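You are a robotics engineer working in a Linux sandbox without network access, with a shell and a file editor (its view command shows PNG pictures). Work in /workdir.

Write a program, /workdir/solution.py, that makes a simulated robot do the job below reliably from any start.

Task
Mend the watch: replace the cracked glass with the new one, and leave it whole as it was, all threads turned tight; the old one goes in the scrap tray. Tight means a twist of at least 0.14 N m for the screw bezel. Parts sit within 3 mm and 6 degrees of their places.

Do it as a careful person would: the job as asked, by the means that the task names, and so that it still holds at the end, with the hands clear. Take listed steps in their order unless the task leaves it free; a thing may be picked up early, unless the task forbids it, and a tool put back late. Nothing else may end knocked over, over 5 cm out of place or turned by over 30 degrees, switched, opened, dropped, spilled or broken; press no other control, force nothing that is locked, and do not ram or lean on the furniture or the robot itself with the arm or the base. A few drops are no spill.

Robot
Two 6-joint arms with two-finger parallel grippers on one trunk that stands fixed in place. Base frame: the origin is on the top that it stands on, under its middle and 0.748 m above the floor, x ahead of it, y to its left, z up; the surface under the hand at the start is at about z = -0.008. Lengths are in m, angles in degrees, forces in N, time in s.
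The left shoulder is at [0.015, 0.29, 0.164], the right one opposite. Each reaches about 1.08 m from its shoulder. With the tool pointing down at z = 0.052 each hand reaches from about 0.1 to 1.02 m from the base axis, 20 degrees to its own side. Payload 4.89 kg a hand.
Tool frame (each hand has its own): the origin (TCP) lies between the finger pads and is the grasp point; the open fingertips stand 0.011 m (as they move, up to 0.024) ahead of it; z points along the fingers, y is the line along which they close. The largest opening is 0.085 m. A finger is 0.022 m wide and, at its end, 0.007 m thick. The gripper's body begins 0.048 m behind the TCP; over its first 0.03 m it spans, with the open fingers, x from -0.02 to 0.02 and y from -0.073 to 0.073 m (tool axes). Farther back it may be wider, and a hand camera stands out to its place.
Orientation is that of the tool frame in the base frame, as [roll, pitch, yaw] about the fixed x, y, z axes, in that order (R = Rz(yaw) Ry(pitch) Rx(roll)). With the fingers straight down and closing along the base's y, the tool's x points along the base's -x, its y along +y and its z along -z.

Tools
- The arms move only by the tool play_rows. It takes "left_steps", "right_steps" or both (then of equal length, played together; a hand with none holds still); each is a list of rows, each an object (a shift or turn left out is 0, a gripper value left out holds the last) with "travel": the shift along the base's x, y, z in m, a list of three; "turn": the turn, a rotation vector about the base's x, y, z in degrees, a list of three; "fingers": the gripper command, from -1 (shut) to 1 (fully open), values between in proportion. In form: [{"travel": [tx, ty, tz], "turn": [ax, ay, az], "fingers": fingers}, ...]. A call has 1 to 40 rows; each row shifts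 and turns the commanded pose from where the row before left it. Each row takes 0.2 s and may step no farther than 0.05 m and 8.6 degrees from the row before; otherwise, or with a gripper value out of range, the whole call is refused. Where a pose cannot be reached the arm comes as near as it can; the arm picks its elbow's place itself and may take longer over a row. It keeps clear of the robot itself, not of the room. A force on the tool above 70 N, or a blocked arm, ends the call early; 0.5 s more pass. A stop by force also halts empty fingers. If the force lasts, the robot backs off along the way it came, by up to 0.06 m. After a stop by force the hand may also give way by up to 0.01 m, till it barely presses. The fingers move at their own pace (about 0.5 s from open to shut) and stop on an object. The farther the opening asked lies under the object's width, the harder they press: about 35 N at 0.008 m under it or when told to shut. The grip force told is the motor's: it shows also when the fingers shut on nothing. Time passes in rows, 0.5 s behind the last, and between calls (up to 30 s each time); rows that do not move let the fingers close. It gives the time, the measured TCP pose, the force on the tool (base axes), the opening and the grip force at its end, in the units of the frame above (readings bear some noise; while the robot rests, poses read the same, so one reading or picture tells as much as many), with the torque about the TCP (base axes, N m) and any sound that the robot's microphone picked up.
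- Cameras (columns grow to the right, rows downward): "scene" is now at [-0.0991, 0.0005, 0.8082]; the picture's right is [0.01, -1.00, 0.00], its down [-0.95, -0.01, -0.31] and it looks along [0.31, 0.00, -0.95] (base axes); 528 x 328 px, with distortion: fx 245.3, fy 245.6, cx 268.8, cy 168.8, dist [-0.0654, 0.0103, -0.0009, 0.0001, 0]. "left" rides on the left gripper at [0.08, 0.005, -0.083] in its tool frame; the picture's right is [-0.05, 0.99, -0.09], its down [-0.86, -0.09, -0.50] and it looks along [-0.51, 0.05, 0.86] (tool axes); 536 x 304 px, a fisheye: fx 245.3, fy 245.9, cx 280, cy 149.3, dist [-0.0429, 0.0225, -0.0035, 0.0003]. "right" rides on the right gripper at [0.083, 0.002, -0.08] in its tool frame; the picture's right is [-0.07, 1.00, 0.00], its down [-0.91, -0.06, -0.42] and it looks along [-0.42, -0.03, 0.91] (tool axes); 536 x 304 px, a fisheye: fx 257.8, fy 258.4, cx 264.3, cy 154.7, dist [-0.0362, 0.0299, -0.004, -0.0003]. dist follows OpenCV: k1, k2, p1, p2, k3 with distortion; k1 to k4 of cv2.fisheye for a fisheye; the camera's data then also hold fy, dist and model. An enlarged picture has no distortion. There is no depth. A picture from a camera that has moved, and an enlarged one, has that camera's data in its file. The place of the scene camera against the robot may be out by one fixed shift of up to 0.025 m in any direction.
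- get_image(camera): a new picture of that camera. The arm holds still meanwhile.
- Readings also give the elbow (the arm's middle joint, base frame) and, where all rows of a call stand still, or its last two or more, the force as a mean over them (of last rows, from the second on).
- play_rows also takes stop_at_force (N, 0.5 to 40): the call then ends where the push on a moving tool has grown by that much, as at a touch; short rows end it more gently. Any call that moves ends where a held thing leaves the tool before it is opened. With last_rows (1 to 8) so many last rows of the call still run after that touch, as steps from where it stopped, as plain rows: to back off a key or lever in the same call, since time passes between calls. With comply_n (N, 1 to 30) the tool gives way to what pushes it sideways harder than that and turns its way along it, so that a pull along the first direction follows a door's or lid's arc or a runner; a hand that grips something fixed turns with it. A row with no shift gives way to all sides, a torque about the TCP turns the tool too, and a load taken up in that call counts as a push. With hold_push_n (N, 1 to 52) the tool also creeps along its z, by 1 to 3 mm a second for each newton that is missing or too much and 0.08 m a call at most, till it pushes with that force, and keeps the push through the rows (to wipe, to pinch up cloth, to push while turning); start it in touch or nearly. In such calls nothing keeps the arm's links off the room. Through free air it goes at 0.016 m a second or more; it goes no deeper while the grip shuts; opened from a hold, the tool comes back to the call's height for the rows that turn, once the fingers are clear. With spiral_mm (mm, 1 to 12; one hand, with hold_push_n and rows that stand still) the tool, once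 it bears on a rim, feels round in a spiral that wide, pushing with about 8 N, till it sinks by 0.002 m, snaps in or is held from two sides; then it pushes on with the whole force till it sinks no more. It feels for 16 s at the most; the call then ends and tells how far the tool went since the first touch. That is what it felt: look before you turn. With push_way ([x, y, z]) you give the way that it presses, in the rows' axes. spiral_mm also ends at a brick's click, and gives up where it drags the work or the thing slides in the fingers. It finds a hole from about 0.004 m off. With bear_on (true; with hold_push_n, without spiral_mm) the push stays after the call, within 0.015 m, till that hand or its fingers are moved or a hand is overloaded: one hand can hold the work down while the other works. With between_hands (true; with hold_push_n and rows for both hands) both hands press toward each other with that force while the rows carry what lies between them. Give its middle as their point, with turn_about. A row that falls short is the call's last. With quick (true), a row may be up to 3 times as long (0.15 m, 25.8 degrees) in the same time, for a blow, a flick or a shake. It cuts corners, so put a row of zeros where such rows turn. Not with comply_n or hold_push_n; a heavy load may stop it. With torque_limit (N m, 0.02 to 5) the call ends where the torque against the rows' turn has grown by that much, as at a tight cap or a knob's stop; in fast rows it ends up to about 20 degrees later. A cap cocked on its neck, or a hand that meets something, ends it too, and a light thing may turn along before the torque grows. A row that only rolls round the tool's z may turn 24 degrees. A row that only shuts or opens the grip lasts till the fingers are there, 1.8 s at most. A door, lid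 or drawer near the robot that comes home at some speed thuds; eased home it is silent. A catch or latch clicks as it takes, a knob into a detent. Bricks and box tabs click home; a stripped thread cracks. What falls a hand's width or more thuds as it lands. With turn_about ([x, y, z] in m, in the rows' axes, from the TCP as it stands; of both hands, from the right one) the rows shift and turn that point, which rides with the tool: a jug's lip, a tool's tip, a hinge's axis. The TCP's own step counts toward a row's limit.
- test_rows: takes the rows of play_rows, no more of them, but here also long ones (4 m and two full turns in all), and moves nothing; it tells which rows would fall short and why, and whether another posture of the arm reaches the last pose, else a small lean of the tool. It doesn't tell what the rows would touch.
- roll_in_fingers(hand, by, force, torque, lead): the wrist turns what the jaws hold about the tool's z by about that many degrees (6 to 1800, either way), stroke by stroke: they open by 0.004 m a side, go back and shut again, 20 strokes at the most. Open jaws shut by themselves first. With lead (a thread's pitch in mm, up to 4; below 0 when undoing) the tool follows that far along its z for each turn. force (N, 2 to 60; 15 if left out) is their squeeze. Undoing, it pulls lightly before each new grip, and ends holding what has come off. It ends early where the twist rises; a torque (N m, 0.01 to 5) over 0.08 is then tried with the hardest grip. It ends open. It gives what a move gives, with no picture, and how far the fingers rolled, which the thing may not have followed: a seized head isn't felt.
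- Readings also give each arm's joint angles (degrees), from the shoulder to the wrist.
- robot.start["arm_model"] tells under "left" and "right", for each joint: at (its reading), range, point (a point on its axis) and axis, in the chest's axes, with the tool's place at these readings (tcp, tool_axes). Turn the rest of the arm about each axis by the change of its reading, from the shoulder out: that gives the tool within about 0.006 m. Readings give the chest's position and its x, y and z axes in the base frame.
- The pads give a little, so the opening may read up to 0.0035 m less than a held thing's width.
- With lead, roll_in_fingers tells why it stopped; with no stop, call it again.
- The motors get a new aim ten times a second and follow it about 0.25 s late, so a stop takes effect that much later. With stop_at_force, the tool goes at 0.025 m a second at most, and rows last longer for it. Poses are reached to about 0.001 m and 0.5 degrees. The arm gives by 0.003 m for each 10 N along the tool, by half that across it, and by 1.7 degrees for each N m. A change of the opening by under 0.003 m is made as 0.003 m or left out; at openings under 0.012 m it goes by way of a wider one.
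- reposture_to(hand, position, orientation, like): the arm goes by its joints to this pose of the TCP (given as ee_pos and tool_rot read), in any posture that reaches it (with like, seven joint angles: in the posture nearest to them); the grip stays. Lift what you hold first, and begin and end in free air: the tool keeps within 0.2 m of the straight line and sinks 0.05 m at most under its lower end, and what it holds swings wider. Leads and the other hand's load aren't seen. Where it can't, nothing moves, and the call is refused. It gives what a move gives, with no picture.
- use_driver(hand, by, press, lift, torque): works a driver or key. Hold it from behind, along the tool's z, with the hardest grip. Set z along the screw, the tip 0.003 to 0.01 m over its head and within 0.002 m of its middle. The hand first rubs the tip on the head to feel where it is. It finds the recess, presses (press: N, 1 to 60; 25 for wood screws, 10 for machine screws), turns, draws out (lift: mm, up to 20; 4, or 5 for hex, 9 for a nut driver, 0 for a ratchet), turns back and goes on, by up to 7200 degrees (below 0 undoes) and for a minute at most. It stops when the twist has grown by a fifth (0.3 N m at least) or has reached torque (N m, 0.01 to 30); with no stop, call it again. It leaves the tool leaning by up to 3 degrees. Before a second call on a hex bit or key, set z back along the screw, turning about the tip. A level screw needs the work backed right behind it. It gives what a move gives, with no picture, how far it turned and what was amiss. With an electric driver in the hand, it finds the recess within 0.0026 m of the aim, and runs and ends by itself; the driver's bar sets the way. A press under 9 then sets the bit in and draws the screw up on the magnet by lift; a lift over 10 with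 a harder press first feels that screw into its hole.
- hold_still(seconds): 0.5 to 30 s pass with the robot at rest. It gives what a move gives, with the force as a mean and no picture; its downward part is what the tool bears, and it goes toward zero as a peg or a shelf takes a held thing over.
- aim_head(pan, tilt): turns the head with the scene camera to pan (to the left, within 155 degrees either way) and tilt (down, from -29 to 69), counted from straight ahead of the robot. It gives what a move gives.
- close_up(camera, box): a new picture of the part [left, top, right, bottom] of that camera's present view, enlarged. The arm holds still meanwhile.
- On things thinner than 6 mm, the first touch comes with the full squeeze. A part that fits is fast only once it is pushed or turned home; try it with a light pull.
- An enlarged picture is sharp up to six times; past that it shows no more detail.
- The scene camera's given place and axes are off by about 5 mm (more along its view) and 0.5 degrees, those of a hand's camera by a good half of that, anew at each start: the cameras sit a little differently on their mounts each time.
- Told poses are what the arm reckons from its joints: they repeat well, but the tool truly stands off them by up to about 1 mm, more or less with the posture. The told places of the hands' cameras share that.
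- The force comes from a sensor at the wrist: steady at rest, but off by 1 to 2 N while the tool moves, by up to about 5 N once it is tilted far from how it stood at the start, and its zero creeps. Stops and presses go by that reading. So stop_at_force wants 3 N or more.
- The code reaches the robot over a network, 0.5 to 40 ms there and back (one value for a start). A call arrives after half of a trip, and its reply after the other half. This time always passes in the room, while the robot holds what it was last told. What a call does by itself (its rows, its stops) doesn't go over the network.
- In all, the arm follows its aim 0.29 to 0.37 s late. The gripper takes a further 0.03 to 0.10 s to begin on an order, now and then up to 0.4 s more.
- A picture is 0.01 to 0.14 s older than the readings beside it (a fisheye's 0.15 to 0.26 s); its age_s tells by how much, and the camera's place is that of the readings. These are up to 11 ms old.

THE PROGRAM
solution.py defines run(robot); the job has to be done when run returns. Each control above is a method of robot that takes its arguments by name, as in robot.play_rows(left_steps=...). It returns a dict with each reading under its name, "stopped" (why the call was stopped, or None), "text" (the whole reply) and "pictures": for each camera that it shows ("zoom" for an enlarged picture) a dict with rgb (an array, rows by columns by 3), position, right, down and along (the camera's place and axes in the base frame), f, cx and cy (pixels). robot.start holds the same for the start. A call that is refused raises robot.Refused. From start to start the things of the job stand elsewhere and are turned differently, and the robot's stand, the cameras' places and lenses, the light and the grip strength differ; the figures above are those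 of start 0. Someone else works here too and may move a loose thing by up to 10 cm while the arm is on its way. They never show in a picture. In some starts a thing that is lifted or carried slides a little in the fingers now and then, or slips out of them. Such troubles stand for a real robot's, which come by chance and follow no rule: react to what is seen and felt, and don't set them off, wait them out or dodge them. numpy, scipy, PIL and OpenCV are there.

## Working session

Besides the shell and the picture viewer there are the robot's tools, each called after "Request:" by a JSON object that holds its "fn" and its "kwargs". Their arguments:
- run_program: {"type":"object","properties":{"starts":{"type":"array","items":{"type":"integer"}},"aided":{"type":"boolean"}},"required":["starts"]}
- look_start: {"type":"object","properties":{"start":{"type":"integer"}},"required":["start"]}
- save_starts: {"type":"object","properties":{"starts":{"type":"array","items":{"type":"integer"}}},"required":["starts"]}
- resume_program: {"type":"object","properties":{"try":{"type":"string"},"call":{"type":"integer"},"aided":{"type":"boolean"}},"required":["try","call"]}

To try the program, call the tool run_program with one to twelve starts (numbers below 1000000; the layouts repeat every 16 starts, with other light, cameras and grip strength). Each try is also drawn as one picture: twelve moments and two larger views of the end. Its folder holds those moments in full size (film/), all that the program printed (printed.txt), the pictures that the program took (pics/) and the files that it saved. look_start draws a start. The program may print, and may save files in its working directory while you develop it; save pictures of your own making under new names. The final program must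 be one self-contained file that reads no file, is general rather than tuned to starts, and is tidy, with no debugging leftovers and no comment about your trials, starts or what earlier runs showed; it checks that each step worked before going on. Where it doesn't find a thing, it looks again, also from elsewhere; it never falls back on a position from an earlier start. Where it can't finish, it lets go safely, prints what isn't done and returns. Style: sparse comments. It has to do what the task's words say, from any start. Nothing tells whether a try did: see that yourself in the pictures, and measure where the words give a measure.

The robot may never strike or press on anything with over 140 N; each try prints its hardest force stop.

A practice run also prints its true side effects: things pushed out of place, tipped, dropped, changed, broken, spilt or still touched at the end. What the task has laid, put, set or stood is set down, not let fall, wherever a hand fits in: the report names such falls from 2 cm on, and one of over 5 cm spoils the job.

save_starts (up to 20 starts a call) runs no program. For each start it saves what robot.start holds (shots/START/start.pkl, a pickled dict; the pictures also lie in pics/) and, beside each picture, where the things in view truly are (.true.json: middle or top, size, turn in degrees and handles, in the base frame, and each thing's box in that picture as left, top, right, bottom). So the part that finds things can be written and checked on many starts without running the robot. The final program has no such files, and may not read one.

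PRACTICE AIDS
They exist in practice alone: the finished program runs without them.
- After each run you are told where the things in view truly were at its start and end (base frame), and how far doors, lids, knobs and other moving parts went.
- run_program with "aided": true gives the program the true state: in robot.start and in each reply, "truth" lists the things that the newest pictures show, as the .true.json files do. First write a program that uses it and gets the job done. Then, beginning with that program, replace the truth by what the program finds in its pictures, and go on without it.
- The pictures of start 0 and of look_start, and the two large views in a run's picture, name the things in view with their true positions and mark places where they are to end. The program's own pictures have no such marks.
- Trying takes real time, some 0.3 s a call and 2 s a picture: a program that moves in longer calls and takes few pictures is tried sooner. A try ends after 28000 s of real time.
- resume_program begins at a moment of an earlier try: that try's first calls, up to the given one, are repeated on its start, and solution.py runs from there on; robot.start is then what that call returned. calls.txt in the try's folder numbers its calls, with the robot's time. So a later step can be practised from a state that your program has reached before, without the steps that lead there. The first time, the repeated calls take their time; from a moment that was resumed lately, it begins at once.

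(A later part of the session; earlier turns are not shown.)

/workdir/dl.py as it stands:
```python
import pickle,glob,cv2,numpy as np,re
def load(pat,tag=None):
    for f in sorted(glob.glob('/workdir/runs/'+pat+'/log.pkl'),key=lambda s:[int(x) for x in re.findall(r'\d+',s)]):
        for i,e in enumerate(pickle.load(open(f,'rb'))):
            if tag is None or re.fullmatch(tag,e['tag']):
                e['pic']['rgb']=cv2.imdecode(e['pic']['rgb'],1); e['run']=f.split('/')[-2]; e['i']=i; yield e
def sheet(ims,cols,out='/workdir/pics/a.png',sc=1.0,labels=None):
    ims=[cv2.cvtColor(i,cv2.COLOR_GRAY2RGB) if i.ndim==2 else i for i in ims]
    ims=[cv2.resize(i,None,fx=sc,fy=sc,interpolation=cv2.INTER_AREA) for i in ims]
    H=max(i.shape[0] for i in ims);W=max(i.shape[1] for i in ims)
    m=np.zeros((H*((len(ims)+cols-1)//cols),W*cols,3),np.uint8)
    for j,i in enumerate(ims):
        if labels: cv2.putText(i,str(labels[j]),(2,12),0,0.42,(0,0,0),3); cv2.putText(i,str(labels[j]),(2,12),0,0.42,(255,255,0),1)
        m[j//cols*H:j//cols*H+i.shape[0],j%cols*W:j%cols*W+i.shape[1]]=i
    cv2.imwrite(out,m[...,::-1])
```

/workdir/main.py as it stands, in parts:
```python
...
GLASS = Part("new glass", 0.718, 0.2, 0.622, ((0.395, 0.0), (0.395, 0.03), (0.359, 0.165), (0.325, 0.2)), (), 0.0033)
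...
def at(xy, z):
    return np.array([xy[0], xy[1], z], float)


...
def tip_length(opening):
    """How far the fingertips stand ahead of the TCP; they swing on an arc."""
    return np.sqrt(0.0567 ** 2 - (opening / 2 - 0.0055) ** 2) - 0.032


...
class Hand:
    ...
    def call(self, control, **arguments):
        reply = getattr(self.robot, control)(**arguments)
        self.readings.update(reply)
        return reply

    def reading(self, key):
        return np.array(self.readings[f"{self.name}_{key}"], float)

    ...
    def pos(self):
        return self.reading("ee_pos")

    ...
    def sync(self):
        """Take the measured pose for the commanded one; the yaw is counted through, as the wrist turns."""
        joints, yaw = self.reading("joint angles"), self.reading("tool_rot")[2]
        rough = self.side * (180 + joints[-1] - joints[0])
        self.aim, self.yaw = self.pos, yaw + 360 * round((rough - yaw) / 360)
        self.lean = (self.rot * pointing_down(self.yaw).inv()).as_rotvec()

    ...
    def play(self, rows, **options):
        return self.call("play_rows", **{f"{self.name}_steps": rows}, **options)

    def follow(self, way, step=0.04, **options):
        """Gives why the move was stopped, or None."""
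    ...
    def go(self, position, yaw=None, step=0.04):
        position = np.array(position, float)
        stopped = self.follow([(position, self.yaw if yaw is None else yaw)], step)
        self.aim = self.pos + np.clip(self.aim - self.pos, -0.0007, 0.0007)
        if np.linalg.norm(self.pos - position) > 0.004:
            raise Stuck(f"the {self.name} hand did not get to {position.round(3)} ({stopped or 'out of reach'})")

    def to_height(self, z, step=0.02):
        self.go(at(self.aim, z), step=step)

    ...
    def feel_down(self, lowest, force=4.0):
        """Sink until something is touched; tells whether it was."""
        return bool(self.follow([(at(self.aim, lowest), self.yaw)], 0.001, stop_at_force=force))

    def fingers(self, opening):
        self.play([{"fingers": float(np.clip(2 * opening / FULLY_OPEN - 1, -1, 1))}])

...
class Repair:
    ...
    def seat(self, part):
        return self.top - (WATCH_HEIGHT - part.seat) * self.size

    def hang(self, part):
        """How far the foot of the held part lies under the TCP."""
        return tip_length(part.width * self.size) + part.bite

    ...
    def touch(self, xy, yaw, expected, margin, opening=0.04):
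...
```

Request:
{"fn": "run_program", "kwargs": {"starts": [4,2,11,7], "aided": true}}

```text
start 4: the program ran to its end; ended at 511 s after 293 calls; force stops 0; side effects: none; picture: runs/031_start4/film.png
truly, at the start (base frame, m): new glass middle [0.21, 0.168, -0.001], turned -158.0 degrees; sealing ring middle [0.191, 0.055, 0.035], turned -95.0 degrees; watch lid middle [0.191, 0.055, 0.038], turned -95.0 degrees; cracked glass middle [0.191, 0.055, 0.037], turned -95.0 degrees; scrap tray top [0.167, -0.139, -0.003], turned 146.0 degrees; leaflet middle [0.452, -0.083, 0.136], turned -81.0 degrees
truly, at the end (base frame, m): new glass middle [0.191, 0.054, 0.037], turned 127.0 degrees; sealing ring middle [0.191, 0.054, 0.035], turned -179.0 degrees; watch lid middle [0.191, 0.055, 0.038], turned -79.0 degrees; cracked glass middle [0.161, -0.145, 0.003], turned -89.0 degrees; scrap tray top [0.167, -0.142, -0.003], turned 146.0 degrees; leaflet middle [0.452, -0.083, 0.136], turned -81.0 degrees; scrap tray middle [0.167, -0.142, 0.002], turned 146.0 degrees; lens rest middle [0.297, -1.005, 0.002], turned -95.0 degrees; white frame middle [0.19, -0.995, 0.013], turned -95.0 degrees
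shift 0.6
shift 0.8
new glass rests 0.1
ring rests 0.4
bezel rests 2.8
lid rests 1.4
lid top -0.00010000000000000286

start 2: the program ran to its end; ended at 511 s after 287 calls; force stops 0; side effects: none; picture: runs/031_start2/film.png
truly, at the start (base frame, m): new glass middle [0.11, -0.012, 0.005], turned 168.0 degrees; sealing ring middle [0.164, 0.111, 0.038], turned -88.0 degrees; watch lid middle [0.164, 0.111, 0.04], turned -88.0 degrees; cracked glass middle [0.164, 0.111, 0.039], turned -88.0 degrees; scrap tray top [0.184, -0.187, 0.003], turned -105.0 degrees; leaflet middle [0.432, 0.18, 0.138], turned -105.0 degrees
truly, at the end (base frame, m): new glass middle [0.164, 0.111, 0.039], turned 168.0 degrees; sealing ring middle [0.164, 0.111, 0.038], turned -26.0 degrees; screw bezel middle [0.164, 0.111, 0.038], turned -55.0 degrees; watch lid middle [0.164, 0.111, 0.041], turned -87.0 degrees; cracked glass middle [0.175, -0.197, 0.009], turned -79.0 degrees; scrap tray top [0.184, -0.187, 0.003], turned -105.0 degrees; leaflet middle [0.432, 0.18, 0.138], turned -105.0 degrees; scrap tray middle [0.184, -0.187, 0.009], turned -105.0 degrees; white frame middle [0.296, -0.929, 0.019], turned -88.0 degrees; lens rest middle [0.404, -0.926, 0.009], turned -88.0 degrees; frame rest middle [0.294, -0.93, 0.006], turned -88.0 degrees
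shift 0.7
shift 0.3
new glass rests 0.9
ring rests 0.4
bezel rests 4.3
lid rests 2.0
t_go()
    ~~~~~~~~~~~^^
  File "solution.py", line 621, in let_go
    self.hand.to_height(self.top + 0.05)
    ~~~~~~~~~~~~~~~~~~~^^^^^^^^^^^^^^^^^
  File "solution.py", line 315, in to_height
    self.go(at(self.aim, z), step=step)
    ~~~~~~~^^^^^^^^^^^^^^^^^^^^^^^^^^^^
  File "solution.py", line 312, in go
    raise Stuck(f"the {self.name} hand did not get to {position.round(3)} ({stopped or 'out of reach'})")
<run_path>.Stuck: the left hand did not get to [0.165 0.11  0.096] (out of reach)

start 11: the program ran to its end; ended at 379 s after 210 calls; force stops 0; side effects: none; picture: runs/031_start11/film.png
truly, at the start (base frame, m): new glass middle [0.257, 0.044, 0.004], turned 126.0 degrees; sealing ring middle [0.204, -0.07, 0.036], turned 97.0 degrees; watch lid middle [0.204, -0.07, 0.038], turned 97.0 degrees; cracked glass middle [0.204, -0.07, 0.037], turned 97.0 degrees; scrap tray top [0.163, 0.232, 0.002], turned 91.0 degrees
truly, at the end (base frame, m): new glass middle [0.257, 0.044, 0.004], turned 126.0 degrees; sealing ring middle [0.085, -0.072, 0.001], turned 147.0 degrees; screw bezel middle [0.19, 0.088, 0.002], turned -79.0 degrees; watch lid middle [0.127, 0.032, 0.005], turned 97.0 degrees; cracked glass middle [0.155, 0.24, 0.008], turned 35.0 degrees; scrap tray top [0.163, 0.232, 0.002], turned 91.0 degrees; scrap tray middle [0.163, 0.232, 0.008], turned 91.0 degrees
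shift 4.3
shift 3.9
shift 1.1
shift 1.3
^^^^^^^^^^^^^^^^^^^
  File "solution.py", line 409, in travel
    hand.to_height(level, min(step, 0.03))
    ~~~~~~~~~~~~~~^^^^^^^^^^^^^^^^^^^^^^^^
  File "solution.py", line 315, in to_height
    self.go(at(self.aim, z), step=step)
    ~~~~~~~^^^^^^^^^^^^^^^^^^^^^^^^^^^^
  File "solution.py", line 312, in go
    raise Stuck(f"the {self.name} hand did not get to {position.round(3)} ({stopped or 'out of reach'})")
<run_path>.Stuck: the right hand did not get to [0.156 0.24  0.28 ] (out of reach)

start 7: the program ran to its end; ended at 535 s after 297 calls; force stops 0; side effects: none; picture: runs/031_start7/film.png
truly, at the start (base frame, m): new glass middle [0.193, -0.049, -0.004], turned 57.0 degrees; sealing ring middle [0.191, 0.141, 0.031], turned -95.0 degrees; watch lid middle [0.191, 0.141, 0.034], turned -95.0 degrees; cracked glass middle [0.191, 0.141, 0.032], turned -95.0 degrees; scrap tray top [0.187, -0.146, -0.006], turned -89.0 degrees; leaflet middle [0.435, 0.088, 0.117], turned -85.0 degrees
truly, at the end (base frame, m): 
shift 1.4
shift 0.9
new glass rests 0.7
ring rests 0.8
bezel rests 4.3
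lid rests 1.5
lid top 0.0012000000000000066
```

```bash
cd /workdir && for r in 4 2 7; do echo == $r; grep -v "^[0-9]* \(find_work\|measure_watch\|remove_lid\|remove_bezel\)" runs/031_start$r/trace.txt | tail -42 | cut -c1-330; done; echo; tail -12 runs/031_start11/trace.txt | cut -c1-400
```

```text
== 4
        > screw bezel [191, 55, 36] 0 -86.0
        > sealing ring [191, 54, 35] 0 -179.0
        > new glass [191, 54, 37] 0 127.0
247 fit_bezel roll {'by': 1400, 'force': 20, 'lead': 1.0, 'torque': 0.2} t462 l [191.3, 54.6, 56.4] [180.0, -0.6, 67.8] F [-0.2, 0.8, -0.2] Tz -0.01 op 68.5 0.0 STOP ['fingers rolled: 80.0', 'strokes: 3', 'stopped: the twist at the wrist rose to the torque asked for']
248 fit_bezel/let_go play  t463 l [191.3, 54.6, 56.4] [180.0, -0.6, 67.8] F [-0.2, 0.8, 0.0] Tz -0.01 op 80.4 0.2  
249 fit_bezel/let_go play  t464 l [191.0, 54.8, 95.4] [179.9, -0.1, 67.8] F [-0.5, 0.3, -0.5] Tz -0.03 op 80.4 0.0  
251 fit_bezel/let_go close_up
253 fit_lid/insert/pick play  t466 l [191.2, 54.7, 95.3] [179.9, -0.2, 67.8] F [-0.5, 0.1, -0.1] Tz -0.01 op 85.3 0.1  
255 fit_lid/insert/pick/travel play  t469 l [262.4, -64.2, 95.3] [179.9, 0.1, -15.3] F [-0.8, 0.5, 0.5] Tz -0.01 op 85.3 0.0  
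256 fit_lid/insert/pick/travel play  t470 l [262.7, -64.4, 80.5] [179.8, 0.1, -15.2] F [-0.7, 0.9, 0.5] Tz 0.02 op 85.3 0.1  
258 fit_lid/insert/pick get_image
260 fit_lid/insert/pick close_up
261 fit_lid/insert/pick/grasp/straddle play  t473 l [262.6, -64.3, 80.5] [179.8, 0.0, -15.2] F [-0.6, 0.8, 0.5] Tz 0.02 op 74.3 0.1  
263 fit_lid/insert/pick/grasp/straddle/travel play  t474 l [262.6, -64.3, 80.5] [179.8, 0.0, -15.2] F [-0.4, 0.7, 0.5] Tz 0.02 op 74.3 0.1  
264 fit_lid/insert/pick/grasp/straddle/travel play  t475 l [261.6, -64.0, 30.9] [179.8, 0.1, -15.2] F [-0.2, 1.1, 0.3] Tz 0.01 op 74.3 0.1  
265 fit_lid/insert/pick/grasp/straddle play {'stop_at_force': 4.0} t479 l [261.8, -63.9, 15.2] [179.8, 0.1, -15.2] F [-0.1, 0.7, 0.6] Tz 0.02 op 74.3 0.0  
266 fit_lid/insert/pick/grasp play  t480 l [261.8, -63.9, 15.2] [179.8, 0.1, -15.2] F [-0.2, 0.5, 0.9] Tz 0.02 op 59.6 34.0  
        > watch lid [261, -64, 0] 0 -95.0
268 fit_lid/insert/pick close_up
269 fit_lid/insert/carry play  t483 l [262.4, -63.7, 70.9] [179.8, 0.1, -15.2] F [-0.1, 0.3, -0.8] Tz -0.02 op 59.6 34.5  
        > watch lid [262, -64, 56] 0 -95.0
271 fit_lid/insert/carry close_up
273 fit_lid/insert/carry/travel play  t486 l [191.3, 54.7, 70.5] [-179.9, -0.3, -0.3] F [0.1, 0.4, -0.1] Tz -0.01 op 59.6 34.3  
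        > watch lid [191, 55, 56] 0 -80.0
275 fit_lid/insert/carry close_up
276 fit_lid/insert play {'stop_at_force': 4.0} t492 l [191.6, 54.2, 54.1] [-179.9, -0.2, -0.3] F [-0.1, 0.4, 1.0] Tz 0.01 op 59.6 34.3 STOP 
        > watch lid [191, 54, 39] 0 -80.0
277 fit_lid play {'stop_at_force': 38} t496 l [191.8, 54.4, 49.4] [180.0, 0.0, -0.3] F [-0.1, -0.4, 1.9] Tz 0.02 op 59.6 33.6 STOP 
        > watch lid [191, 55, 38] 0 -79.0
278 fit_lid/let_go play  t498 l [191.8, 54.4, 49.3] [180.0, 0.0, -0.3] F [-0.2, 0.3, 0.5] Tz 0.0 op 72.0 0.1  ['heard: snap']
279 fit_lid/let_go play  t499 l [191.4, 54.8, 95.6] [180.0, 0.0, -0.3] F [-0.4, 0.7, 0.4] Tz -0.01 op 72.0 0.1  
281 fit_lid/let_go close_up
282 fit_lid/touch play  t501 l [191.5, 54.7, 95.5] [180.0, 0.0, -0.3] F [-0.1, 0.7, 0.5] Tz -0.01 op 40.0 0.0  
284 fit_lid/touch/travel play  t502 l [191.5, 54.7, 95.5] [-180.0, 0.0, 0.2] F [0.0, 0.9, 0.3] Tz -0.01 op 40.0 0.1  
285 fit_lid/touch/travel play  t503 l [190.7, 54.8, 76.5] [-180.0, 0.0, 0.2] F [-0.1, 1.0, 0.7] Tz 0.0 op 40.0 0.1  
286 fit_lid/touch play {'stop_at_force': 4.0} t505 l [191.1, 54.5, 68.3] [-180.0, 0.0, 0.2] F [-0.4, 0.5, 1.1] Tz 0.03 op 40.0 0.0 STOP 
287 fit_lid/touch play  t506 l [191.0, 54.7, 85.8] [-180.0, 0.0, 0.2] F [-0.2, 0.7, -0.2] Tz -0.02 op 40.0 0.1  
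288 survey/travel play  t508 l [190.9, 54.6, 280.5] [179.9, 0.0, 0.2] F [-0.6, 0.2, -0.5] Tz -0.01 op 40.0 0.0  
290 survey/travel play  t509 l [220.0, 0.1, 279.5] [-179.9, 0.0, 0.2] F [-0.3, 1.1, 0.0] Tz 0.01 op 40.0 0.1  
291 survey play  t510 l [220.0, 0.2, 280.1] [179.6, 0.1, 0.2] F [-0.3, 1.1, 0.3] Tz 0.0 op 20.0 0.0  
293 survey get_image
watch [0.19153778 0.05445686] top 0.04558540340383777 bench -0.007014596596162229 size 0.06037443194836809
== 2
        > screw bezel [246, 201, 4] 0 92.0
245 fit_bezel/insert/pick close_up
        > screw bezel [246, 200, 4] 0 92.0
246 fit_bezel/insert/carry play  t366 l [246.2, 200.9, 73.5] [-180.0, 0.0, 74.8] F [0.7, 0.0, -0.6] Tz -0.01 op 49.3 25.4  
        > screw bezel [246, 200, 54] 0 92.0
        > screw bezel [246, 201, 54] 0 92.0
248 fit_bezel/insert/carry close_up
250 fit_bezel/insert/carry/travel play  t369 l [163.9, 111.6, 73.1] [-179.9, 0.0, 0.1] F [0.8, 0.9, 0.1] Tz -0.03 op 49.3 25.9  
        > screw bezel [163, 112, 53] 0 17.0
252 fit_bezel/insert/carry close_up
253 fit_bezel/insert play {'stop_at_force': 4.0} t374 l [164.0, 110.9, 61.0] [-179.9, 0.0, 0.2] F [0.7, 0.3, 0.7] Tz 0.01 op 49.3 25.7 STOP 
        > screw bezel [164, 111, 41] 0 17.0
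254 fit_bezel roll {'by': 1400, 'force': 20, 'lead': 1.0, 'torque': 0.2} t437 l [163.8, 111.3, 59.2] [179.8, 0.6, -20.0] F [0.3, 0.8, 0.4] Tz 0.0 op 72.7 0.0  ['fingers rolled: 920.0', 'strokes: 6']
        > screw bezel [164, 111, 39] 0 174.0
255 fit_bezel roll {'by': 1400, 'force': 20, 'lead': 1.0, 'torque': 0.2} t472 l [163.7, 111.7, 58.7] [-179.0, -0.3, 164.5] F [0.0, 0.4, 0.6] Tz 0.0 op 72.4 0.1 STOP ['fingers rolled: 229.0', 'strokes: 4', 'stopped: the twist at the wrist rose to the torque asked for']
        > screw bezel [164, 111, 38] 0 -55.0
256 fit_bezel/let_go play  t473 l [163.7, 111.7, 58.6] [-179.0, -0.3, 164.5] F [0.2, 0.3, 0.7] Tz -0.01 op 84.2 0.0  
257 fit_bezel/let_go play  t474 l [163.3, 111.5, 96.8] [-179.9, 0.0, 164.5] F [0.1, 0.6, -0.6] Tz -0.03 op 84.2 0.1  
259 fit_bezel/let_go close_up
261 fit_lid/insert/pick play  t476 l [163.4, 111.5, 96.5] [180.0, 0.0, 164.6] F [0.0, 0.4, -0.5] Tz -0.02 op 84.2 0.1  
263 fit_lid/insert/pick/travel play  t481 l [206.2, -24.1, 96.0] [-179.7, 0.0, 0.0] F [0.1, 0.8, 0.1] Tz -0.01 op 84.2 0.1  
264 fit_lid/insert/pick/travel play  t482 l [206.1, -23.8, 81.5] [-179.7, 0.0, 0.1] F [0.0, 0.5, 0.8] Tz 0.0 op 84.2 0.0  
266 fit_lid/insert/pick get_image
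268 fit_lid/insert/pick close_up
269 fit_lid/insert/pick/grasp/straddle play  t485 l [206.2, -23.8, 81.6] [-179.8, 0.0, 0.1] F [0.0, 0.2, 0.6] Tz 0.01 op 69.1 0.1  
271 fit_lid/insert/pick/grasp/straddle/travel play  t486 l [206.2, -23.8, 81.6] [-179.8, 0.0, 0.1] F [-0.1, 0.6, 1.0] Tz 0.0 op 69.1 0.0  
272 fit_lid/insert/pick/grasp/straddle/travel play  t487 l [206.4, -23.1, 38.3] [-179.7, 0.0, 0.1] F [-0.1, 0.3, 0.7] Tz 0.01 op 69.1 0.0  
273 fit_lid/insert/pick/grasp/straddle play {'stop_at_force': 4.0} t491 l [206.5, -23.1, 22.8] [-179.8, 0.0, 0.1] F [0.1, 0.3, 1.0] Tz 0.03 op 69.1 0.1  
274 fit_lid/insert/pick/grasp play  t492 l [206.5, -23.1, 22.9] [-179.8, 0.0, 0.1] F [-0.2, 0.2, 1.3] Tz 0.02 op 54.4 26.3  
276 fit_lid/insert/pick close_up
277 fit_lid/insert/carry play  t495 l [206.6, -23.1, 73.1] [-179.8, 0.0, 0.1] F [0.3, 1.1, -0.9] Tz -0.01 op 54.4 26.3  
        > watch lid [206, -23, 56] 0 -88.0
279 fit_lid/insert/carry close_up
281 fit_lid/insert/carry/travel play  t498 l [163.9, 111.0, 72.1] [-179.8, 0.0, 0.1] F [0.5, -0.3, -0.1] Tz 0.0 op 54.4 26.2  
        > watch lid [163, 111, 56] 0 -88.0
283 fit_lid/insert/carry close_up
284 fit_lid/insert play {'stop_at_force': 4.0} t504 l [164.4, 110.7, 58.1] [-179.8, 0.0, 0.1] F [0.6, 0.7, 1.7] Tz 0.02 op 54.4 26.7 STOP 
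        > watch lid [164, 111, 41] 0 -88.0
285 fit_lid play {'stop_at_force': 38} t508 l [164.9, 110.4, 52.3] [-179.1, 0.0, 0.2] F [-4.1, 4.0, 37.0] Tz 0.08 op 54.4 26.5  
286 fit_lid/let_go play  t510 l [164.9, 110.5, 52.5] [-179.1, 0.0, 0.2] F [-0.4, 0.7, 1.0] Tz 0.01 op 67.0 0.0  
287 fit_lid/let_go play  t511 l [164.5, 110.9, 84.3] [178.9, 0.0, 0.2] F [0.2, 0.5, -0.2] Tz -0.01 op 67.0 0.1  
watch [0.16407232 0.111125  ] top 0.04648540340383777 bench -0.0007145965961622286 size 0.05498765814115765
== 7
        > screw bezel [191, 141, 33] 0 86.0
251 fit_bezel roll {'by': 1400, 'force': 20, 'lead': 1.0, 'torque': 0.2} t485 l [191.1, 140.6, 49.9] [-179.1, 0.2, 118.2] F [-0.7, 0.2, 0.4] Tz 0.0 op 65.5 0.2 STOP ['fingers rolled: 383.0', 'strokes: 5', 'stopped: the twist at the wrist rose to the torque asked for']
        > screw bezel [191, 141, 32] 0 49.0
252 fit_bezel/let_go play  t486 l [191.1, 140.6, 49.8] [-179.1, 0.2, 118.2] F [-0.6, 0.5, 0.0] Tz 0.0 op 77.5 0.0  
253 fit_bezel/let_go play  t487 l [191.0, 140.5, 91.3] [-179.8, 0.0, 118.2] F [0.1, 0.1, 0.2] Tz -0.01 op 77.5 0.1  
255 fit_bezel/let_go close_up
257 fit_lid/insert/pick play  t489 l [191.1, 140.5, 91.1] [-179.8, -0.1, 118.2] F [0.0, 0.1, 0.3] Tz -0.01 op 85.3 0.0  
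259 fit_lid/insert/pick/travel play  t493 l [253.9, 16.0, 91.0] [-179.9, 0.1, -15.1] F [-0.5, 0.5, 0.6] Tz -0.01 op 85.3 0.1  
260 fit_lid/insert/pick/travel play  t494 l [253.9, 16.2, 75.8] [-179.9, 0.2, -15.0] F [-0.5, 0.4, 0.8] Tz 0.01 op 85.3 0.0  
262 fit_lid/insert/pick get_image
264 fit_lid/insert/pick close_up
265 fit_lid/insert/pick/grasp/straddle play  t497 l [253.9, 16.1, 76.0] [-179.9, 0.1, -15.0] F [-0.3, 0.3, 0.6] Tz 0.01 op 73.3 0.1  
267 fit_lid/insert/pick/grasp/straddle/travel play  t498 l [254.0, 15.4, 76.0] [-179.9, 0.1, -15.0] F [-0.2, 0.4, 0.1] Tz 0.0 op 73.3 0.1  
268 fit_lid/insert/pick/grasp/straddle/travel play  t499 l [254.4, 15.5, 29.5] [-179.9, 0.1, -15.0] F [-0.2, 0.3, 0.3] Tz 0.01 op 73.3 0.0  
269 fit_lid/insert/pick/grasp/straddle play {'stop_at_force': 4.0} t503 l [253.3, 15.0, 13.3] [-179.9, 0.1, -15.0] F [-0.5, 0.2, 0.8] Tz 0.02 op 73.3 0.0  
270 fit_lid/insert/pick/grasp play  t504 l [253.3, 15.0, 13.3] [-179.9, 0.1, -15.0] F [-0.9, 0.1, 0.4] Tz 0.01 op 57.2 23.3  
        > watch lid [254, 16, -2] 0 -95.0
272 fit_lid/insert/pick close_up
273 fit_lid/insert/carry play  t507 l [253.8, 15.3, 66.3] [-179.9, 0.1, -15.0] F [-0.2, 0.4, -0.4] Tz -0.01 op 57.2 23.3  
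        > watch lid [255, 16, 51] 0 -95.0
275 fit_lid/insert/carry close_up
277 fit_lid/insert/carry/travel play  t510 l [191.0, 140.4, 66.7] [180.0, -0.1, -0.2] F [-0.1, -0.4, 0.1] Tz 0.0 op 57.2 23.2  
        > watch lid [192, 141, 51] 0 -80.0
279 fit_lid/insert/carry close_up
280 fit_lid/insert play {'stop_at_force': 4.0} t516 l [191.0, 140.0, 50.4] [-179.9, 0.0, -0.1] F [-0.4, 0.5, 0.7] Tz 0.01 op 57.2 22.9 STOP 
        > watch lid [192, 141, 35] 0 -80.0
281 fit_lid play {'stop_at_force': 38} t520 l [191.7, 139.9, 45.8] [-179.8, -0.1, -0.1] F [-0.5, 0.9, 2.2] Tz 0.01 op 56.7 22.3 STOP 
        > watch lid [192, 141, 36] 0 -79.0
282 fit_lid/let_go play  t521 l [190.5, 140.1, 45.9] [179.7, -0.1, -0.1] F [-0.3, 0.5, 0.4] Tz 0.01 op 69.7 0.0  
        > watch lid [191, 141, 35] 0 -79.0
283 fit_lid/let_go play  t522 l [190.5, 140.3, 90.5] [179.6, -0.1, -0.1] F [-0.3, -0.2, -0.2] Tz -0.02 op 69.7 0.0  
285 fit_lid/let_go close_up
286 fit_lid/touch play  t524 l [190.6, 140.2, 90.4] [179.7, -0.1, -0.1] F [-0.2, 0.0, -0.3] Tz -0.02 op 40.3 0.0  
288 fit_lid/touch/travel play  t525 l [190.6, 140.2, 90.4] [179.7, -0.1, -0.1] F [-0.6, -0.2, -0.2] Tz -0.02 op 40.3 0.1  
289 fit_lid/touch/travel play  t526 l [189.6, 140.8, 71.4] [179.7, 0.0, -0.1] F [-0.5, 0.5, 0.3] Tz 0.0 op 40.3 0.1  
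290 fit_lid/touch play {'stop_at_force': 4.0} t528 l [190.7, 140.9, 65.0] [179.7, -0.1, -0.1] F [-0.1, 0.7, 0.6] Tz 0.01 op 40.3 0.0 STOP 
291 fit_lid/touch play  t529 l [190.6, 140.7, 80.6] [179.6, -0.1, -0.1] F [-0.6, 0.1, 0.3] Tz -0.01 op 40.3 0.1  
292 survey/travel play  t531 l [190.3, 140.7, 280.5] [179.9, 0.1, -0.1] F [-0.1, 0.6, -0.3] Tz -0.02 op 40.3 0.0  
294 survey/travel play  t533 l [219.4, -0.6, 279.6] [-179.8, 0.2, -0.1] F [-0.4, 0.6, 0.4] Tz 0.0 op 40.3 0.1  
295 survey play  t534 l [219.4, -0.3, 279.7] [179.6, 0.2, -0.1] F [-0.3, 0.2, 0.0] Tz 0.0 op 20.3 0.0  
297 survey get_image
watch [0.19081298 0.14027074] top 0.040985403403837765 bench -0.00941459659616223 size 0.0586321419970367

        > cracked glass [155, 240, 53] 0 35.0
201 scrap_glass/carry close_up
203 scrap_glass get_image
204 scrap_glass/set_down play  t370 r [156.1, 239.6, 35.3] [-179.9, -0.2, -60.0] F [0.7, -0.6, 0.2] Tz 0.01 op 38.7 24.2  
        > cracked glass [155, 240, 15] 0 35.0
205 scrap_glass/set_down play {'stop_at_force': 3.5} t373 r [155.9, 239.6, 27.9] [-179.9, -0.2, -60.0] F [0.7, -0.4, 0.8] Tz -0.01 op 38.7 23.6 STOP 
        > cracked glass [155, 240, 8] 0 35.0
206 scrap_glass/set_down play  t375 r [155.8, 239.6, 27.9] [-179.9, -0.2, -60.0] F [0.7, -0.7, 0.4] Tz 0.0 op 50.8 0.0  
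207 scrap_glass/set_down play  t376 r [155.8, 239.4, 84.3] [-179.9, -0.1, -60.0] F [0.2, -0.2, -0.8] Tz -0.01 op 50.8 0.1  
209 scrap_glass get_image
210 scrap_glass/survey/travel play  t379 r [155.8, 239.5, 254.7] [-179.9, -0.1, -60.0] F [0.4, 0.0, -1.0] Tz 0.0 op 50.8 0.0  ['right hand out of reach, approached as far as the arm can: row 7 (row 7: the arm would meet the other arm; short by 0.026 m and 0.0 degrees)']
watch [ 0.20398771 -0.07047087] top 0.04448540340383777 bench -0.0024145965961622287 size 0.05408657511015339
```

View /workdir/runs/031_start4/film.png

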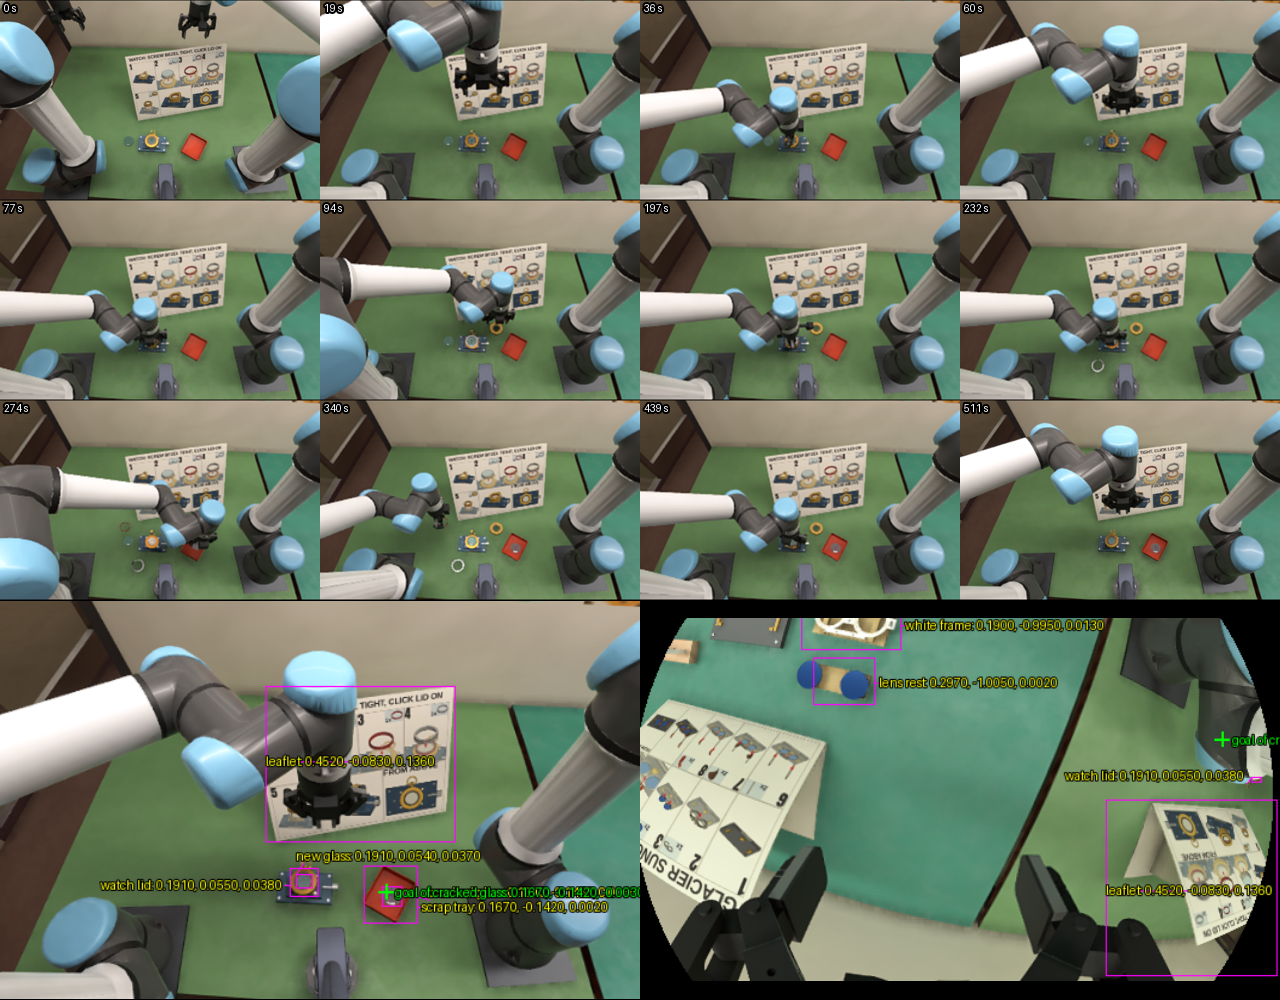

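```bash
cd /workdir && for r in 4 2 7 11; do echo == $r; grep -A2 "remove_lid play\|heard" runs/031_start$r/trace.txt | cut -c1-260; done; cat > t5.py <<'EOF'
from dl import *
E=[e for e in load('031_*') if re.search('let_go|scrap_glass:zoom',e['tag'])]
print([(e['run'],e['tag'],e['pic']['rgb'].shape) for e in E][:3])
sheet([e['pic']['rgb'] for e in E],5,sc=0.45,labels=[e['run'][4:]+' '+e['tag'][:12] for e in E])
EOF
python t5.py
```

```text
== 4
65 remove_lid play  t82 l [191.6, 54.7, 68.2] [180.0, 0.2, 0.1] F [0.0, 0.1, -0.6] Tz -0.01 op 60.3 35.4  ['heard: pop']
        > watch lid [191, 55, 53] 0 -95.0
66 remove_lid/park/carry play  t83 l [191.6, 54.6, 70.3] [180.0, 0.1, 0.1] F [-0.2, 0.8, -0.2] Tz -0.02 op 60.3 35.9  
--
278 fit_lid/let_go play  t498 l [191.8, 54.4, 49.3] [180.0, 0.0, -0.3] F [-0.2, 0.3, 0.5] Tz 0.0 op 72.0 0.1  ['heard: snap']
279 fit_lid/let_go play  t499 l [191.4, 54.8, 95.6] [180.0, 0.0, -0.3] F [-0.4, 0.7, 0.4] Tz -0.01 op 72.0 0.1  
281 fit_lid/let_go close_up
== 2
65 remove_lid play  t80 l [163.7, 111.3, 71.8] [-180.0, 0.1, 0.2] F [0.1, -0.3, -0.9] Tz -0.01 op 54.4 24.8  ['heard: pop']
        > watch lid [164, 111, 56] 0 -88.0
66 remove_lid/park/carry play  t80 l [164.0, 111.3, 72.7] [-180.0, 0.1, 0.2] F [-0.2, 0.2, -1.1] Tz 0.0 op 54.4 25.2  
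== 7
65 remove_lid play  t78 l [191.3, 139.5, 65.2] [180.0, -0.3, -0.3] F [-0.5, 0.5, -0.8] Tz -0.02 op 58.0 28.2  ['heard: pop']
        > watch lid [191, 140, 50] 2 -95.0
66 remove_lid/park/carry play  t79 l [191.4, 139.5, 66.2] [180.0, -0.3, -0.3] F [-0.4, 0.7, -0.7] Tz -0.02 op 58.0 27.4  
== 11
71 remove_lid play  t97 r [203.9, -70.6, 70.4] [179.9, 0.0, 0.2] F [0.7, -0.7, 0.1] Tz -0.02 op 53.3 26.4  ['heard: pop']
        > watch lid [204, -71, 55] 0 97.0
72 remove_lid/park/carry play  t98 r [203.9, -70.6, 70.5] [179.9, 0.0, 0.2] F [0.4, -0.5, -0.1] Tz -0.02 op 53.3 26.2  
[('031_start2', 'scrap_glass:zoom', (536, 536, 3)), ('031_start2', 'fit_glass/let_go:zoom', (536, 536, 3)), ('031_start2', 'fit_ring/let_go:zoom', (536, 536, 3))]
```

View /workdir/pics/a.png

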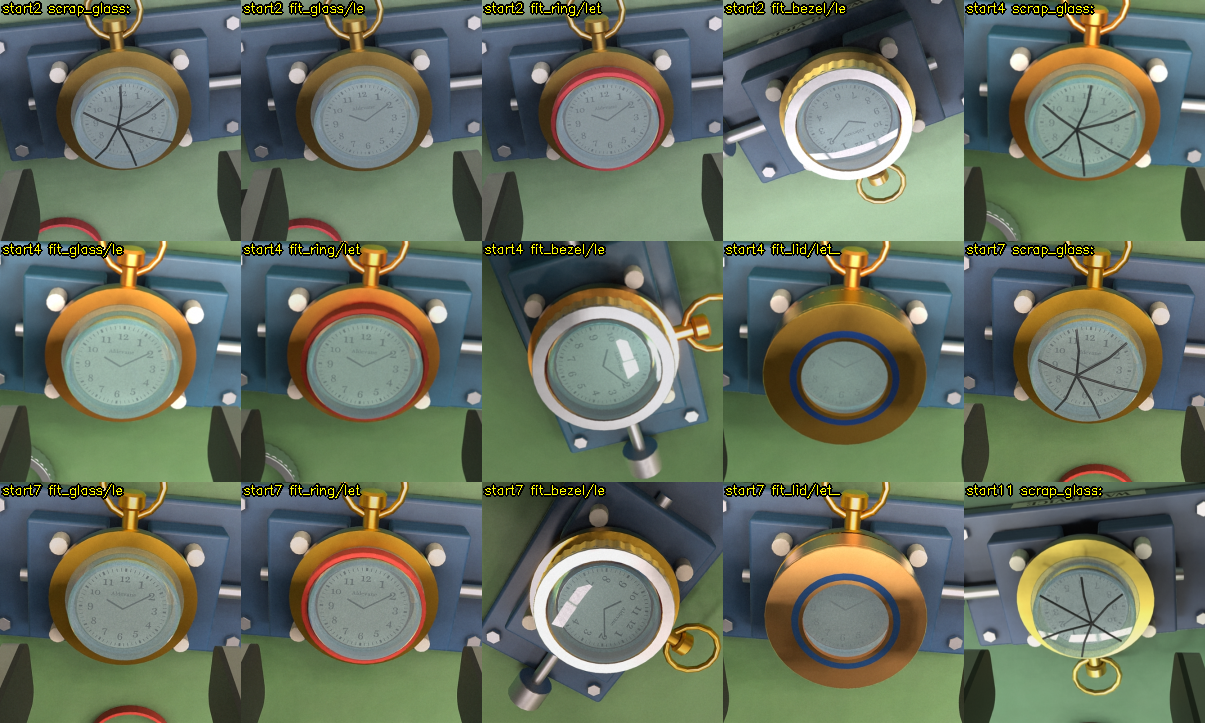

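```bash
cd /workdir && cat > mk.py <<'EOF'
"""python mk.py RUN  -> solution.py = main + devtail + job state of RUN + exp.py"""
import sys,pickle,numpy as np
L=pickle.load(open(f'/workdir/runs/{sys.argv[1]}/log.pkl','rb')); e=L[-1]
head=f'''

def _job(p):
    j = Repair(p); p.job = j
    if j.hand.name != {e['hand']!r}: j.hand, j.spare = j.spare, j.hand
    j.watch = np.array({e['watch'].tolist()}); j.top = {float(e['top'])}; j.bench_z = {float(e['bench'])}; j.size = {float(e['size'])}
    j.hand.camera_shift = np.array({e['cal'][0].tolist()}); j.hand.camera_turn = np.array({e['cal'][1].tolist()})
    return j
'''
open('/workdir/solution.py','w').write(open('/workdir/main.py').read()+open('/workdir/devtail.py').read()+head+open('/workdir/exp.py').read())
EOF
cat > exp.py <<'EOF'
def _experiment(p):
    j = _job(p); h = j.hand
    def say(tag, r):
        print(tag, (h.pos*1e3).round(1), h.reading('force'), [l for l in r['text'].split('\n') if not l.startswith(('clock','left_','right_','chest','head','truth'))], p.truth['watch lid']['foot_top_z'])
    h.fingers(h.opening+0.012)
    h.to_height(j.top+0.035)
    h.fingers(0.04)
    h.go(at(j.watch, j.top+0.03))
    h.feel_down(j.top+0.015)
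    print('top', h.pos[2]-tip_length(0.04)-j.top)
    for f in (10, 20, 30, 40, 50):
        r = h.play([{}]*5, hold_push_n=f); say(f, r)
        r = h.call('hold_still', seconds=0.5); say('still', r)
    h.sync()
    h.follow([(at(j.watch, j.top+0.03), 0)]); print(h.pos, j.top+0.03)
    print('top', j.touch(j.watch, 0, j.top, 0.008)-j.top)
EOF
python mk.py 031_start7; sed -n 278,283p runs/031_start7/calls.txt | cut -c1-200
```

```text
278 511.4 s hold_still
279 511.4 s close_up
280 515.6 s play_rows
281 520.0 s play_rows
282 521.0 s play_rows
283 522.3 s play_rows
```

Request:
{"fn": "resume_program", "kwargs": {"try": "031_start7", "call": 280, "aided": true}}

```text
start 7: the program ran to its end; ended at 541 s after 18 calls; force stops 0; side effects: hunter lid is still touched; picture: runs/032_start7/film.png
truly, at the start (base frame, m): new glass middle [0.193, -0.049, -0.004], turned 57.0 degrees; sealing ring middle [0.191, 0.141, 0.031], turned -95.0 degrees; watch lid middle [0.191, 0.141, 0.034], turned -95.0 degrees; cracked glass middle [0.191, 0.141, 0.032], turned -95.0 degrees; scrap tray top [0.187, -0.146, -0.006], turned -89.0 degrees; leaflet middle [0.435, 0.088, 0.117], turned -85.0 degrees
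truly, at the end (base frame, m): 
top 0.0011000000000000038
10 [191.  139.9  65.4] [-0.2  0.3 11.4] ["left joints allow a turn about the tool's z of: [30.0, -310.0]"] [0.027, 0.042]
still [190.9 139.8  64.2] [-1.6  1.6 13.6] [] [0.027, 0.042]
20 [191.  140.6  63.7] [-4.2  3.8 19.3] ["left joints allow a turn about the tool's z of: [30.0, -310.0]", 'heard: snap'] [0.027, 0.041]
still [191.  140.6  63.6] [-4.2  3.8 19.1] [] [0.027, 0.041]
30 [191.3 139.2  63. ] [-6.3  1.  27.6] ["left joints allow a turn about the tool's z of: [30.0, -310.0]"] [0.027, 0.041]
still [191.4 139.2  63.3] [-3.5  2.3 29.8] [] [0.027, 0.041]
40 [191.5 138.5  62.2] [-6.9  3.1 44.6] ["left joints allow a turn about the tool's z of: [30.0, -310.0]"] [0.027, 0.041]
still [191.4 138.7  62.3] [-6.7  2.7 44.8] [] [0.027, 0.041]
50 [191.4 138.6  62.1] [-7.8  2.8 49.7] ["left joints allow a turn about the tool's z of: [30.0, -310.0]"] [0.027, 0.041]
still [191.4 138.6  62.1] [-7.9  2.9 49.5] [] [0.027, 0.041]
[0.1914 0.1407 0.0635] 0.07098540340383777
in(step, 0.03))
    ~~~~~~~~~~~~~~^^^^^^^^^^^^^^^^^^^^^^^^
  File "solution.py", line 315, in to_height
    self.go(at(self.aim, z), step=step)
    ~~~~~~~^^^^^^^^^^^^^^^^^^^^^^^^^^^^
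  File "solution.py", line 312, in go
    raise Stuck(f"the {self.name} hand did not get to {position.round(3)} ({stopped or 'out of reach'})")
<run_path>.Stuck: the left hand did not get to [0.191 0.141 0.072] (stopped in row 1 (left hand): the held thing left the tool; the commanded pose is now the measured one)
```

```bash
cd /workdir && grep -A1 "fit_glass\|scrap_glass" runs/031_start2/trace.txt | cut -c1-200 | tail -52; grep -B3 "scrap tray" runs/031_start4/trace.txt | cut -c1-220 | tail -12
```

```text
140 scrap_glass close_up
142 scrap_glass/grasp/straddle play  t259 l [164.3, 111.6, 96.6] [-179.8, -0.2, -0.4] F [0.0, 0.6, 0.1] Tz 0.01 op 58.7 0.1  
144 scrap_glass/grasp/straddle/travel play  t260 l [164.3, 111.6, 96.6] [-179.8, -0.2, -0.4] F [-0.4, 0.5, -0.1] Tz 0.01 op 58.7 0.0  
145 scrap_glass/grasp/straddle/travel play  t261 l [164.4, 111.4, 75.3] [-179.8, -0.1, -0.4] F [0.4, -0.2, 0.4] Tz 0.02 op 58.7 0.1  
146 scrap_glass/grasp/straddle play {'stop_at_force': 4.0} t265 l [164.5, 111.2, 59.4] [-179.8, -0.2, -0.4] F [0.0, -0.3, 0.6] Tz 0.04 op 58.7 0.0  
147 scrap_glass/grasp play  t266 l [164.5, 111.2, 59.3] [-179.9, -0.2, -0.4] F [-0.1, -0.2, 0.3] Tz 0.01 op 38.9 18.2  
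148 scrap_glass play  t268 l [164.1, 111.5, 64.7] [-179.9, -0.2, -0.4] F [0.4, 0.8, -0.1] Tz -0.01 op 38.9 18.3  
        > cracked glass [163, 112, 44] 0 -79.0
150 scrap_glass/carry play  t269 l [164.4, 111.3, 76.1] [-179.9, -0.2, -0.4] F [0.1, 0.2, -0.7] Tz -0.02 op 38.9 18.2  
        > cracked glass [163, 112, 56] 0 -79.0
--
152 scrap_glass/carry close_up
154 scrap_glass/carry/travel play  t274 l [176.1, -197.1, 75.4] [-179.8, -0.2, -0.4] F [0.3, 1.1, -0.3] Tz 0.01 op 38.9 18.7  
        > cracked glass [175, -197, 55] 0 -79.0
--
156 scrap_glass/carry close_up
158 scrap_glass get_image
159 scrap_glass/set_down play  t278 l [176.3, -196.8, 37.6] [-179.8, -0.2, -0.4] F [0.0, 0.2, 0.6] Tz 0.03 op 38.9 18.4  
        > cracked glass [176, -197, 17] 0 -79.0
160 scrap_glass/set_down play {'stop_at_force': 3.5} t280 l [176.3, -196.7, 29.2] [-179.9, -0.2, -0.4] F [0.9, 0.3, 1.1] Tz 0.02 op 38.9 17.8 STOP 
        > cracked glass [175, -197, 9] 0 -79.0
161 scrap_glass/set_down play  t282 l [176.3, -196.7, 29.1] [-179.8, -0.2, -0.4] F [0.6, 0.4, 0.6] Tz 0.01 op 51.1 0.0  
162 scrap_glass/set_down play  t283 l [176.4, -197.4, 87.1] [-179.9, -0.2, -0.4] F [0.2, 0.1, -0.6] Tz 0.0 op 51.1 0.0  
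164 scrap_glass get_image
165 scrap_glass/survey/travel play  t286 l [176.5, -196.9, 280.4] [-179.9, -0.2, -0.4] F [0.4, 0.1, -0.2] Tz 0.0 op 51.1 0.0  
167 scrap_glass/survey/travel play  t288 l [220.0, -0.0, 279.6] [-180.0, -0.1, 0.1] F [0.0, 0.2, -0.1] Tz 0.0 op 51.1 0.1  
168 scrap_glass/survey play  t289 l [220.0, -0.2, 279.7] [-179.9, -0.1, 0.1] F [0.0, 0.0, -0.6] Tz 0.01 op 20.5 0.0  
170 scrap_glass/survey get_image
172 fit_glass/insert/pick play  t291 l [220.0, -0.2, 279.6] [-179.9, -0.1, 0.1] F [0.2, -0.1, -0.4] Tz 0.01 op 85.3 0.0  
174 fit_glass/insert/pick/travel play  t293 l [111.0, -11.8, 280.5] [-179.9, -0.2, 0.1] F [0.9, 0.5, 0.0] Tz 0.01 op 85.3 0.1  
175 fit_glass/insert/pick/travel play  t294 l [111.1, -11.8, 81.7] [-179.9, -0.1, 0.1] F [0.5, 0.2, 0.8] Tz 0.01 op 85.3 0.1  
177 fit_glass/insert/pick get_image
179 fit_glass/insert/pick close_up
180 fit_glass/insert/pick/grasp/straddle play  t298 l [111.1, -11.8, 81.7] [-179.9, -0.1, 0.1] F [0.4, 0.0, 0.2] Tz 0.0 op 58.0 0.0  
182 fit_glass/insert/pick/grasp/straddle/travel play  t299 l [111.0, -12.8, 81.8] [-179.9, -0.1, 0.1] F [0.5, 0.2, 0.3] Tz 0.0 op 58.0 0.1  
183 fit_glass/insert/pick/grasp/straddle/travel play  t300 l [110.4, -11.9, 41.4] [-179.9, -0.1, 0.1] F [0.0, 0.2, 0.6] Tz 0.01 op 58.0 0.0  
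184 fit_glass/insert/pick/grasp/straddle play {'stop_at_force': 4.0} t304 l [110.3, -12.2, 25.8] [-179.9, -0.1, 0.1] F [0.2, -0.1, 0.6] Tz 0.01 op 58.0 0.1  
185 fit_glass/insert/pick/grasp play  t305 l [110.3, -12.2, 25.8] [-179.9, -0.1, 0.1] F [0.5, 0.2, 0.5] Tz 0.01 op 38.9 18.2  
187 fit_glass/insert/pick close_up
188 fit_glass/insert/carry play  t308 l [110.6, -12.1, 75.6] [-179.9, -0.1, 0.1] F [-0.1, 0.4, -0.6] Tz -0.01 op 38.9 18.5  
        > new glass [110, -12, 55] 0 168.0
--
190 fit_glass/insert/carry close_up
192 fit_glass/insert/carry/travel play  t311 l [164.2, 110.5, 76.0] [-179.9, -0.1, 0.1] F [0.1, 0.0, -0.1] Tz -0.01 op 38.9 18.3  
        > new glass [164, 111, 55] 0 168.0
194 fit_glass/insert/carry close_up
195 fit_glass/insert play {'stop_at_force': 4.0} t316 l [164.6, 110.8, 59.8] [-179.9, -0.1, 0.1] F [0.5, 0.2, 0.8] Tz 0.01 op 38.9 18.1 STOP 
        > new glass [164, 111, 39] 0 168.0
196 fit_glass/let_go play  t318 l [164.6, 110.8, 59.8] [-179.9, -0.1, 0.1] F [0.5, 0.4, 0.5] Tz 0.02 op 51.1 0.0  
197 fit_glass/let_go play  t318 l [164.5, 111.1, 96.8] [-180.0, 0.2, 0.1] F [0.3, 0.3, -0.1] Tz -0.01 op 51.1 0.0  
199 fit_glass/let_go close_up
201 fit_ring/insert/pick play  t321 l [164.5, 111.1, 96.6] [-179.9, 0.2, 0.1] F [0.3, 0.4, 0.2] Tz -0.01 op 85.3 0.1  
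        > new glass [210, 168, -1] 0 -158.0
        > scrap tray [167, -139, -3] None 146.0
--
6 find_work play  t12 r [349.7, -820.0, 379.4] [180.0, 0.0, -170.1] F [-0.2, 1.2, 0.1] Tz 0.0 op 85.3 0.1  
7 find_work play  t16 l [450.0, 350.4, 380.2] [-180.0, -0.2, 100.3] F [-0.1, 0.5, 0.2] Tz -0.01 op 85.3 0.0  
8 find_work play  t19 l [219.5, 0.8, 379.8] [-179.9, -0.2, 0.1] F [0.0, 0.7, 0.5] Tz -0.02 op 85.3 0.1  
        > scrap tray [167, -139, 2] 0 146.0
--
        > cracked glass [161, -143, 3] 0 -89.0
153 scrap_glass/set_down play  t282 l [161.5, -143.2, 23.1] [-180.0, 0.0, -0.4] F [-0.3, 1.0, 0.1] Tz 0.01 op 56.0 0.2  
        > cracked glass [161, -145, 3] 0 -89.0
        > scrap tray [167, -142, 2] 0 146.0
```

```bash
cd /workdir && cat > exp.py <<'EOF'
def _experiment(p):
    j = _job(p); h = j.hand
    z = j.seat(GLASS) + j.hang(GLASS)
    for ax in (0,1):
        for d in (0, 0.7, 1.4, 2.1, 3, -0.7, -1.4, -2.1, -3):
            o = np.zeros(2); o[ax] = d/1e3
            h.go(at(j.watch+o, z+0.007), step=0.004)
            h.feel_down(z-0.004, 3.5)
            t = p.truth['new glass']
            print(ax, d, ((h.pos-at(j.watch,z))*1e3).round(1), h.reading('force'), t['foot_top_z'], t['tilt'])
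            h.to_height(z+0.007, 0.004)
EOF
python mk.py 031_start2
```

```text
(no output)
```

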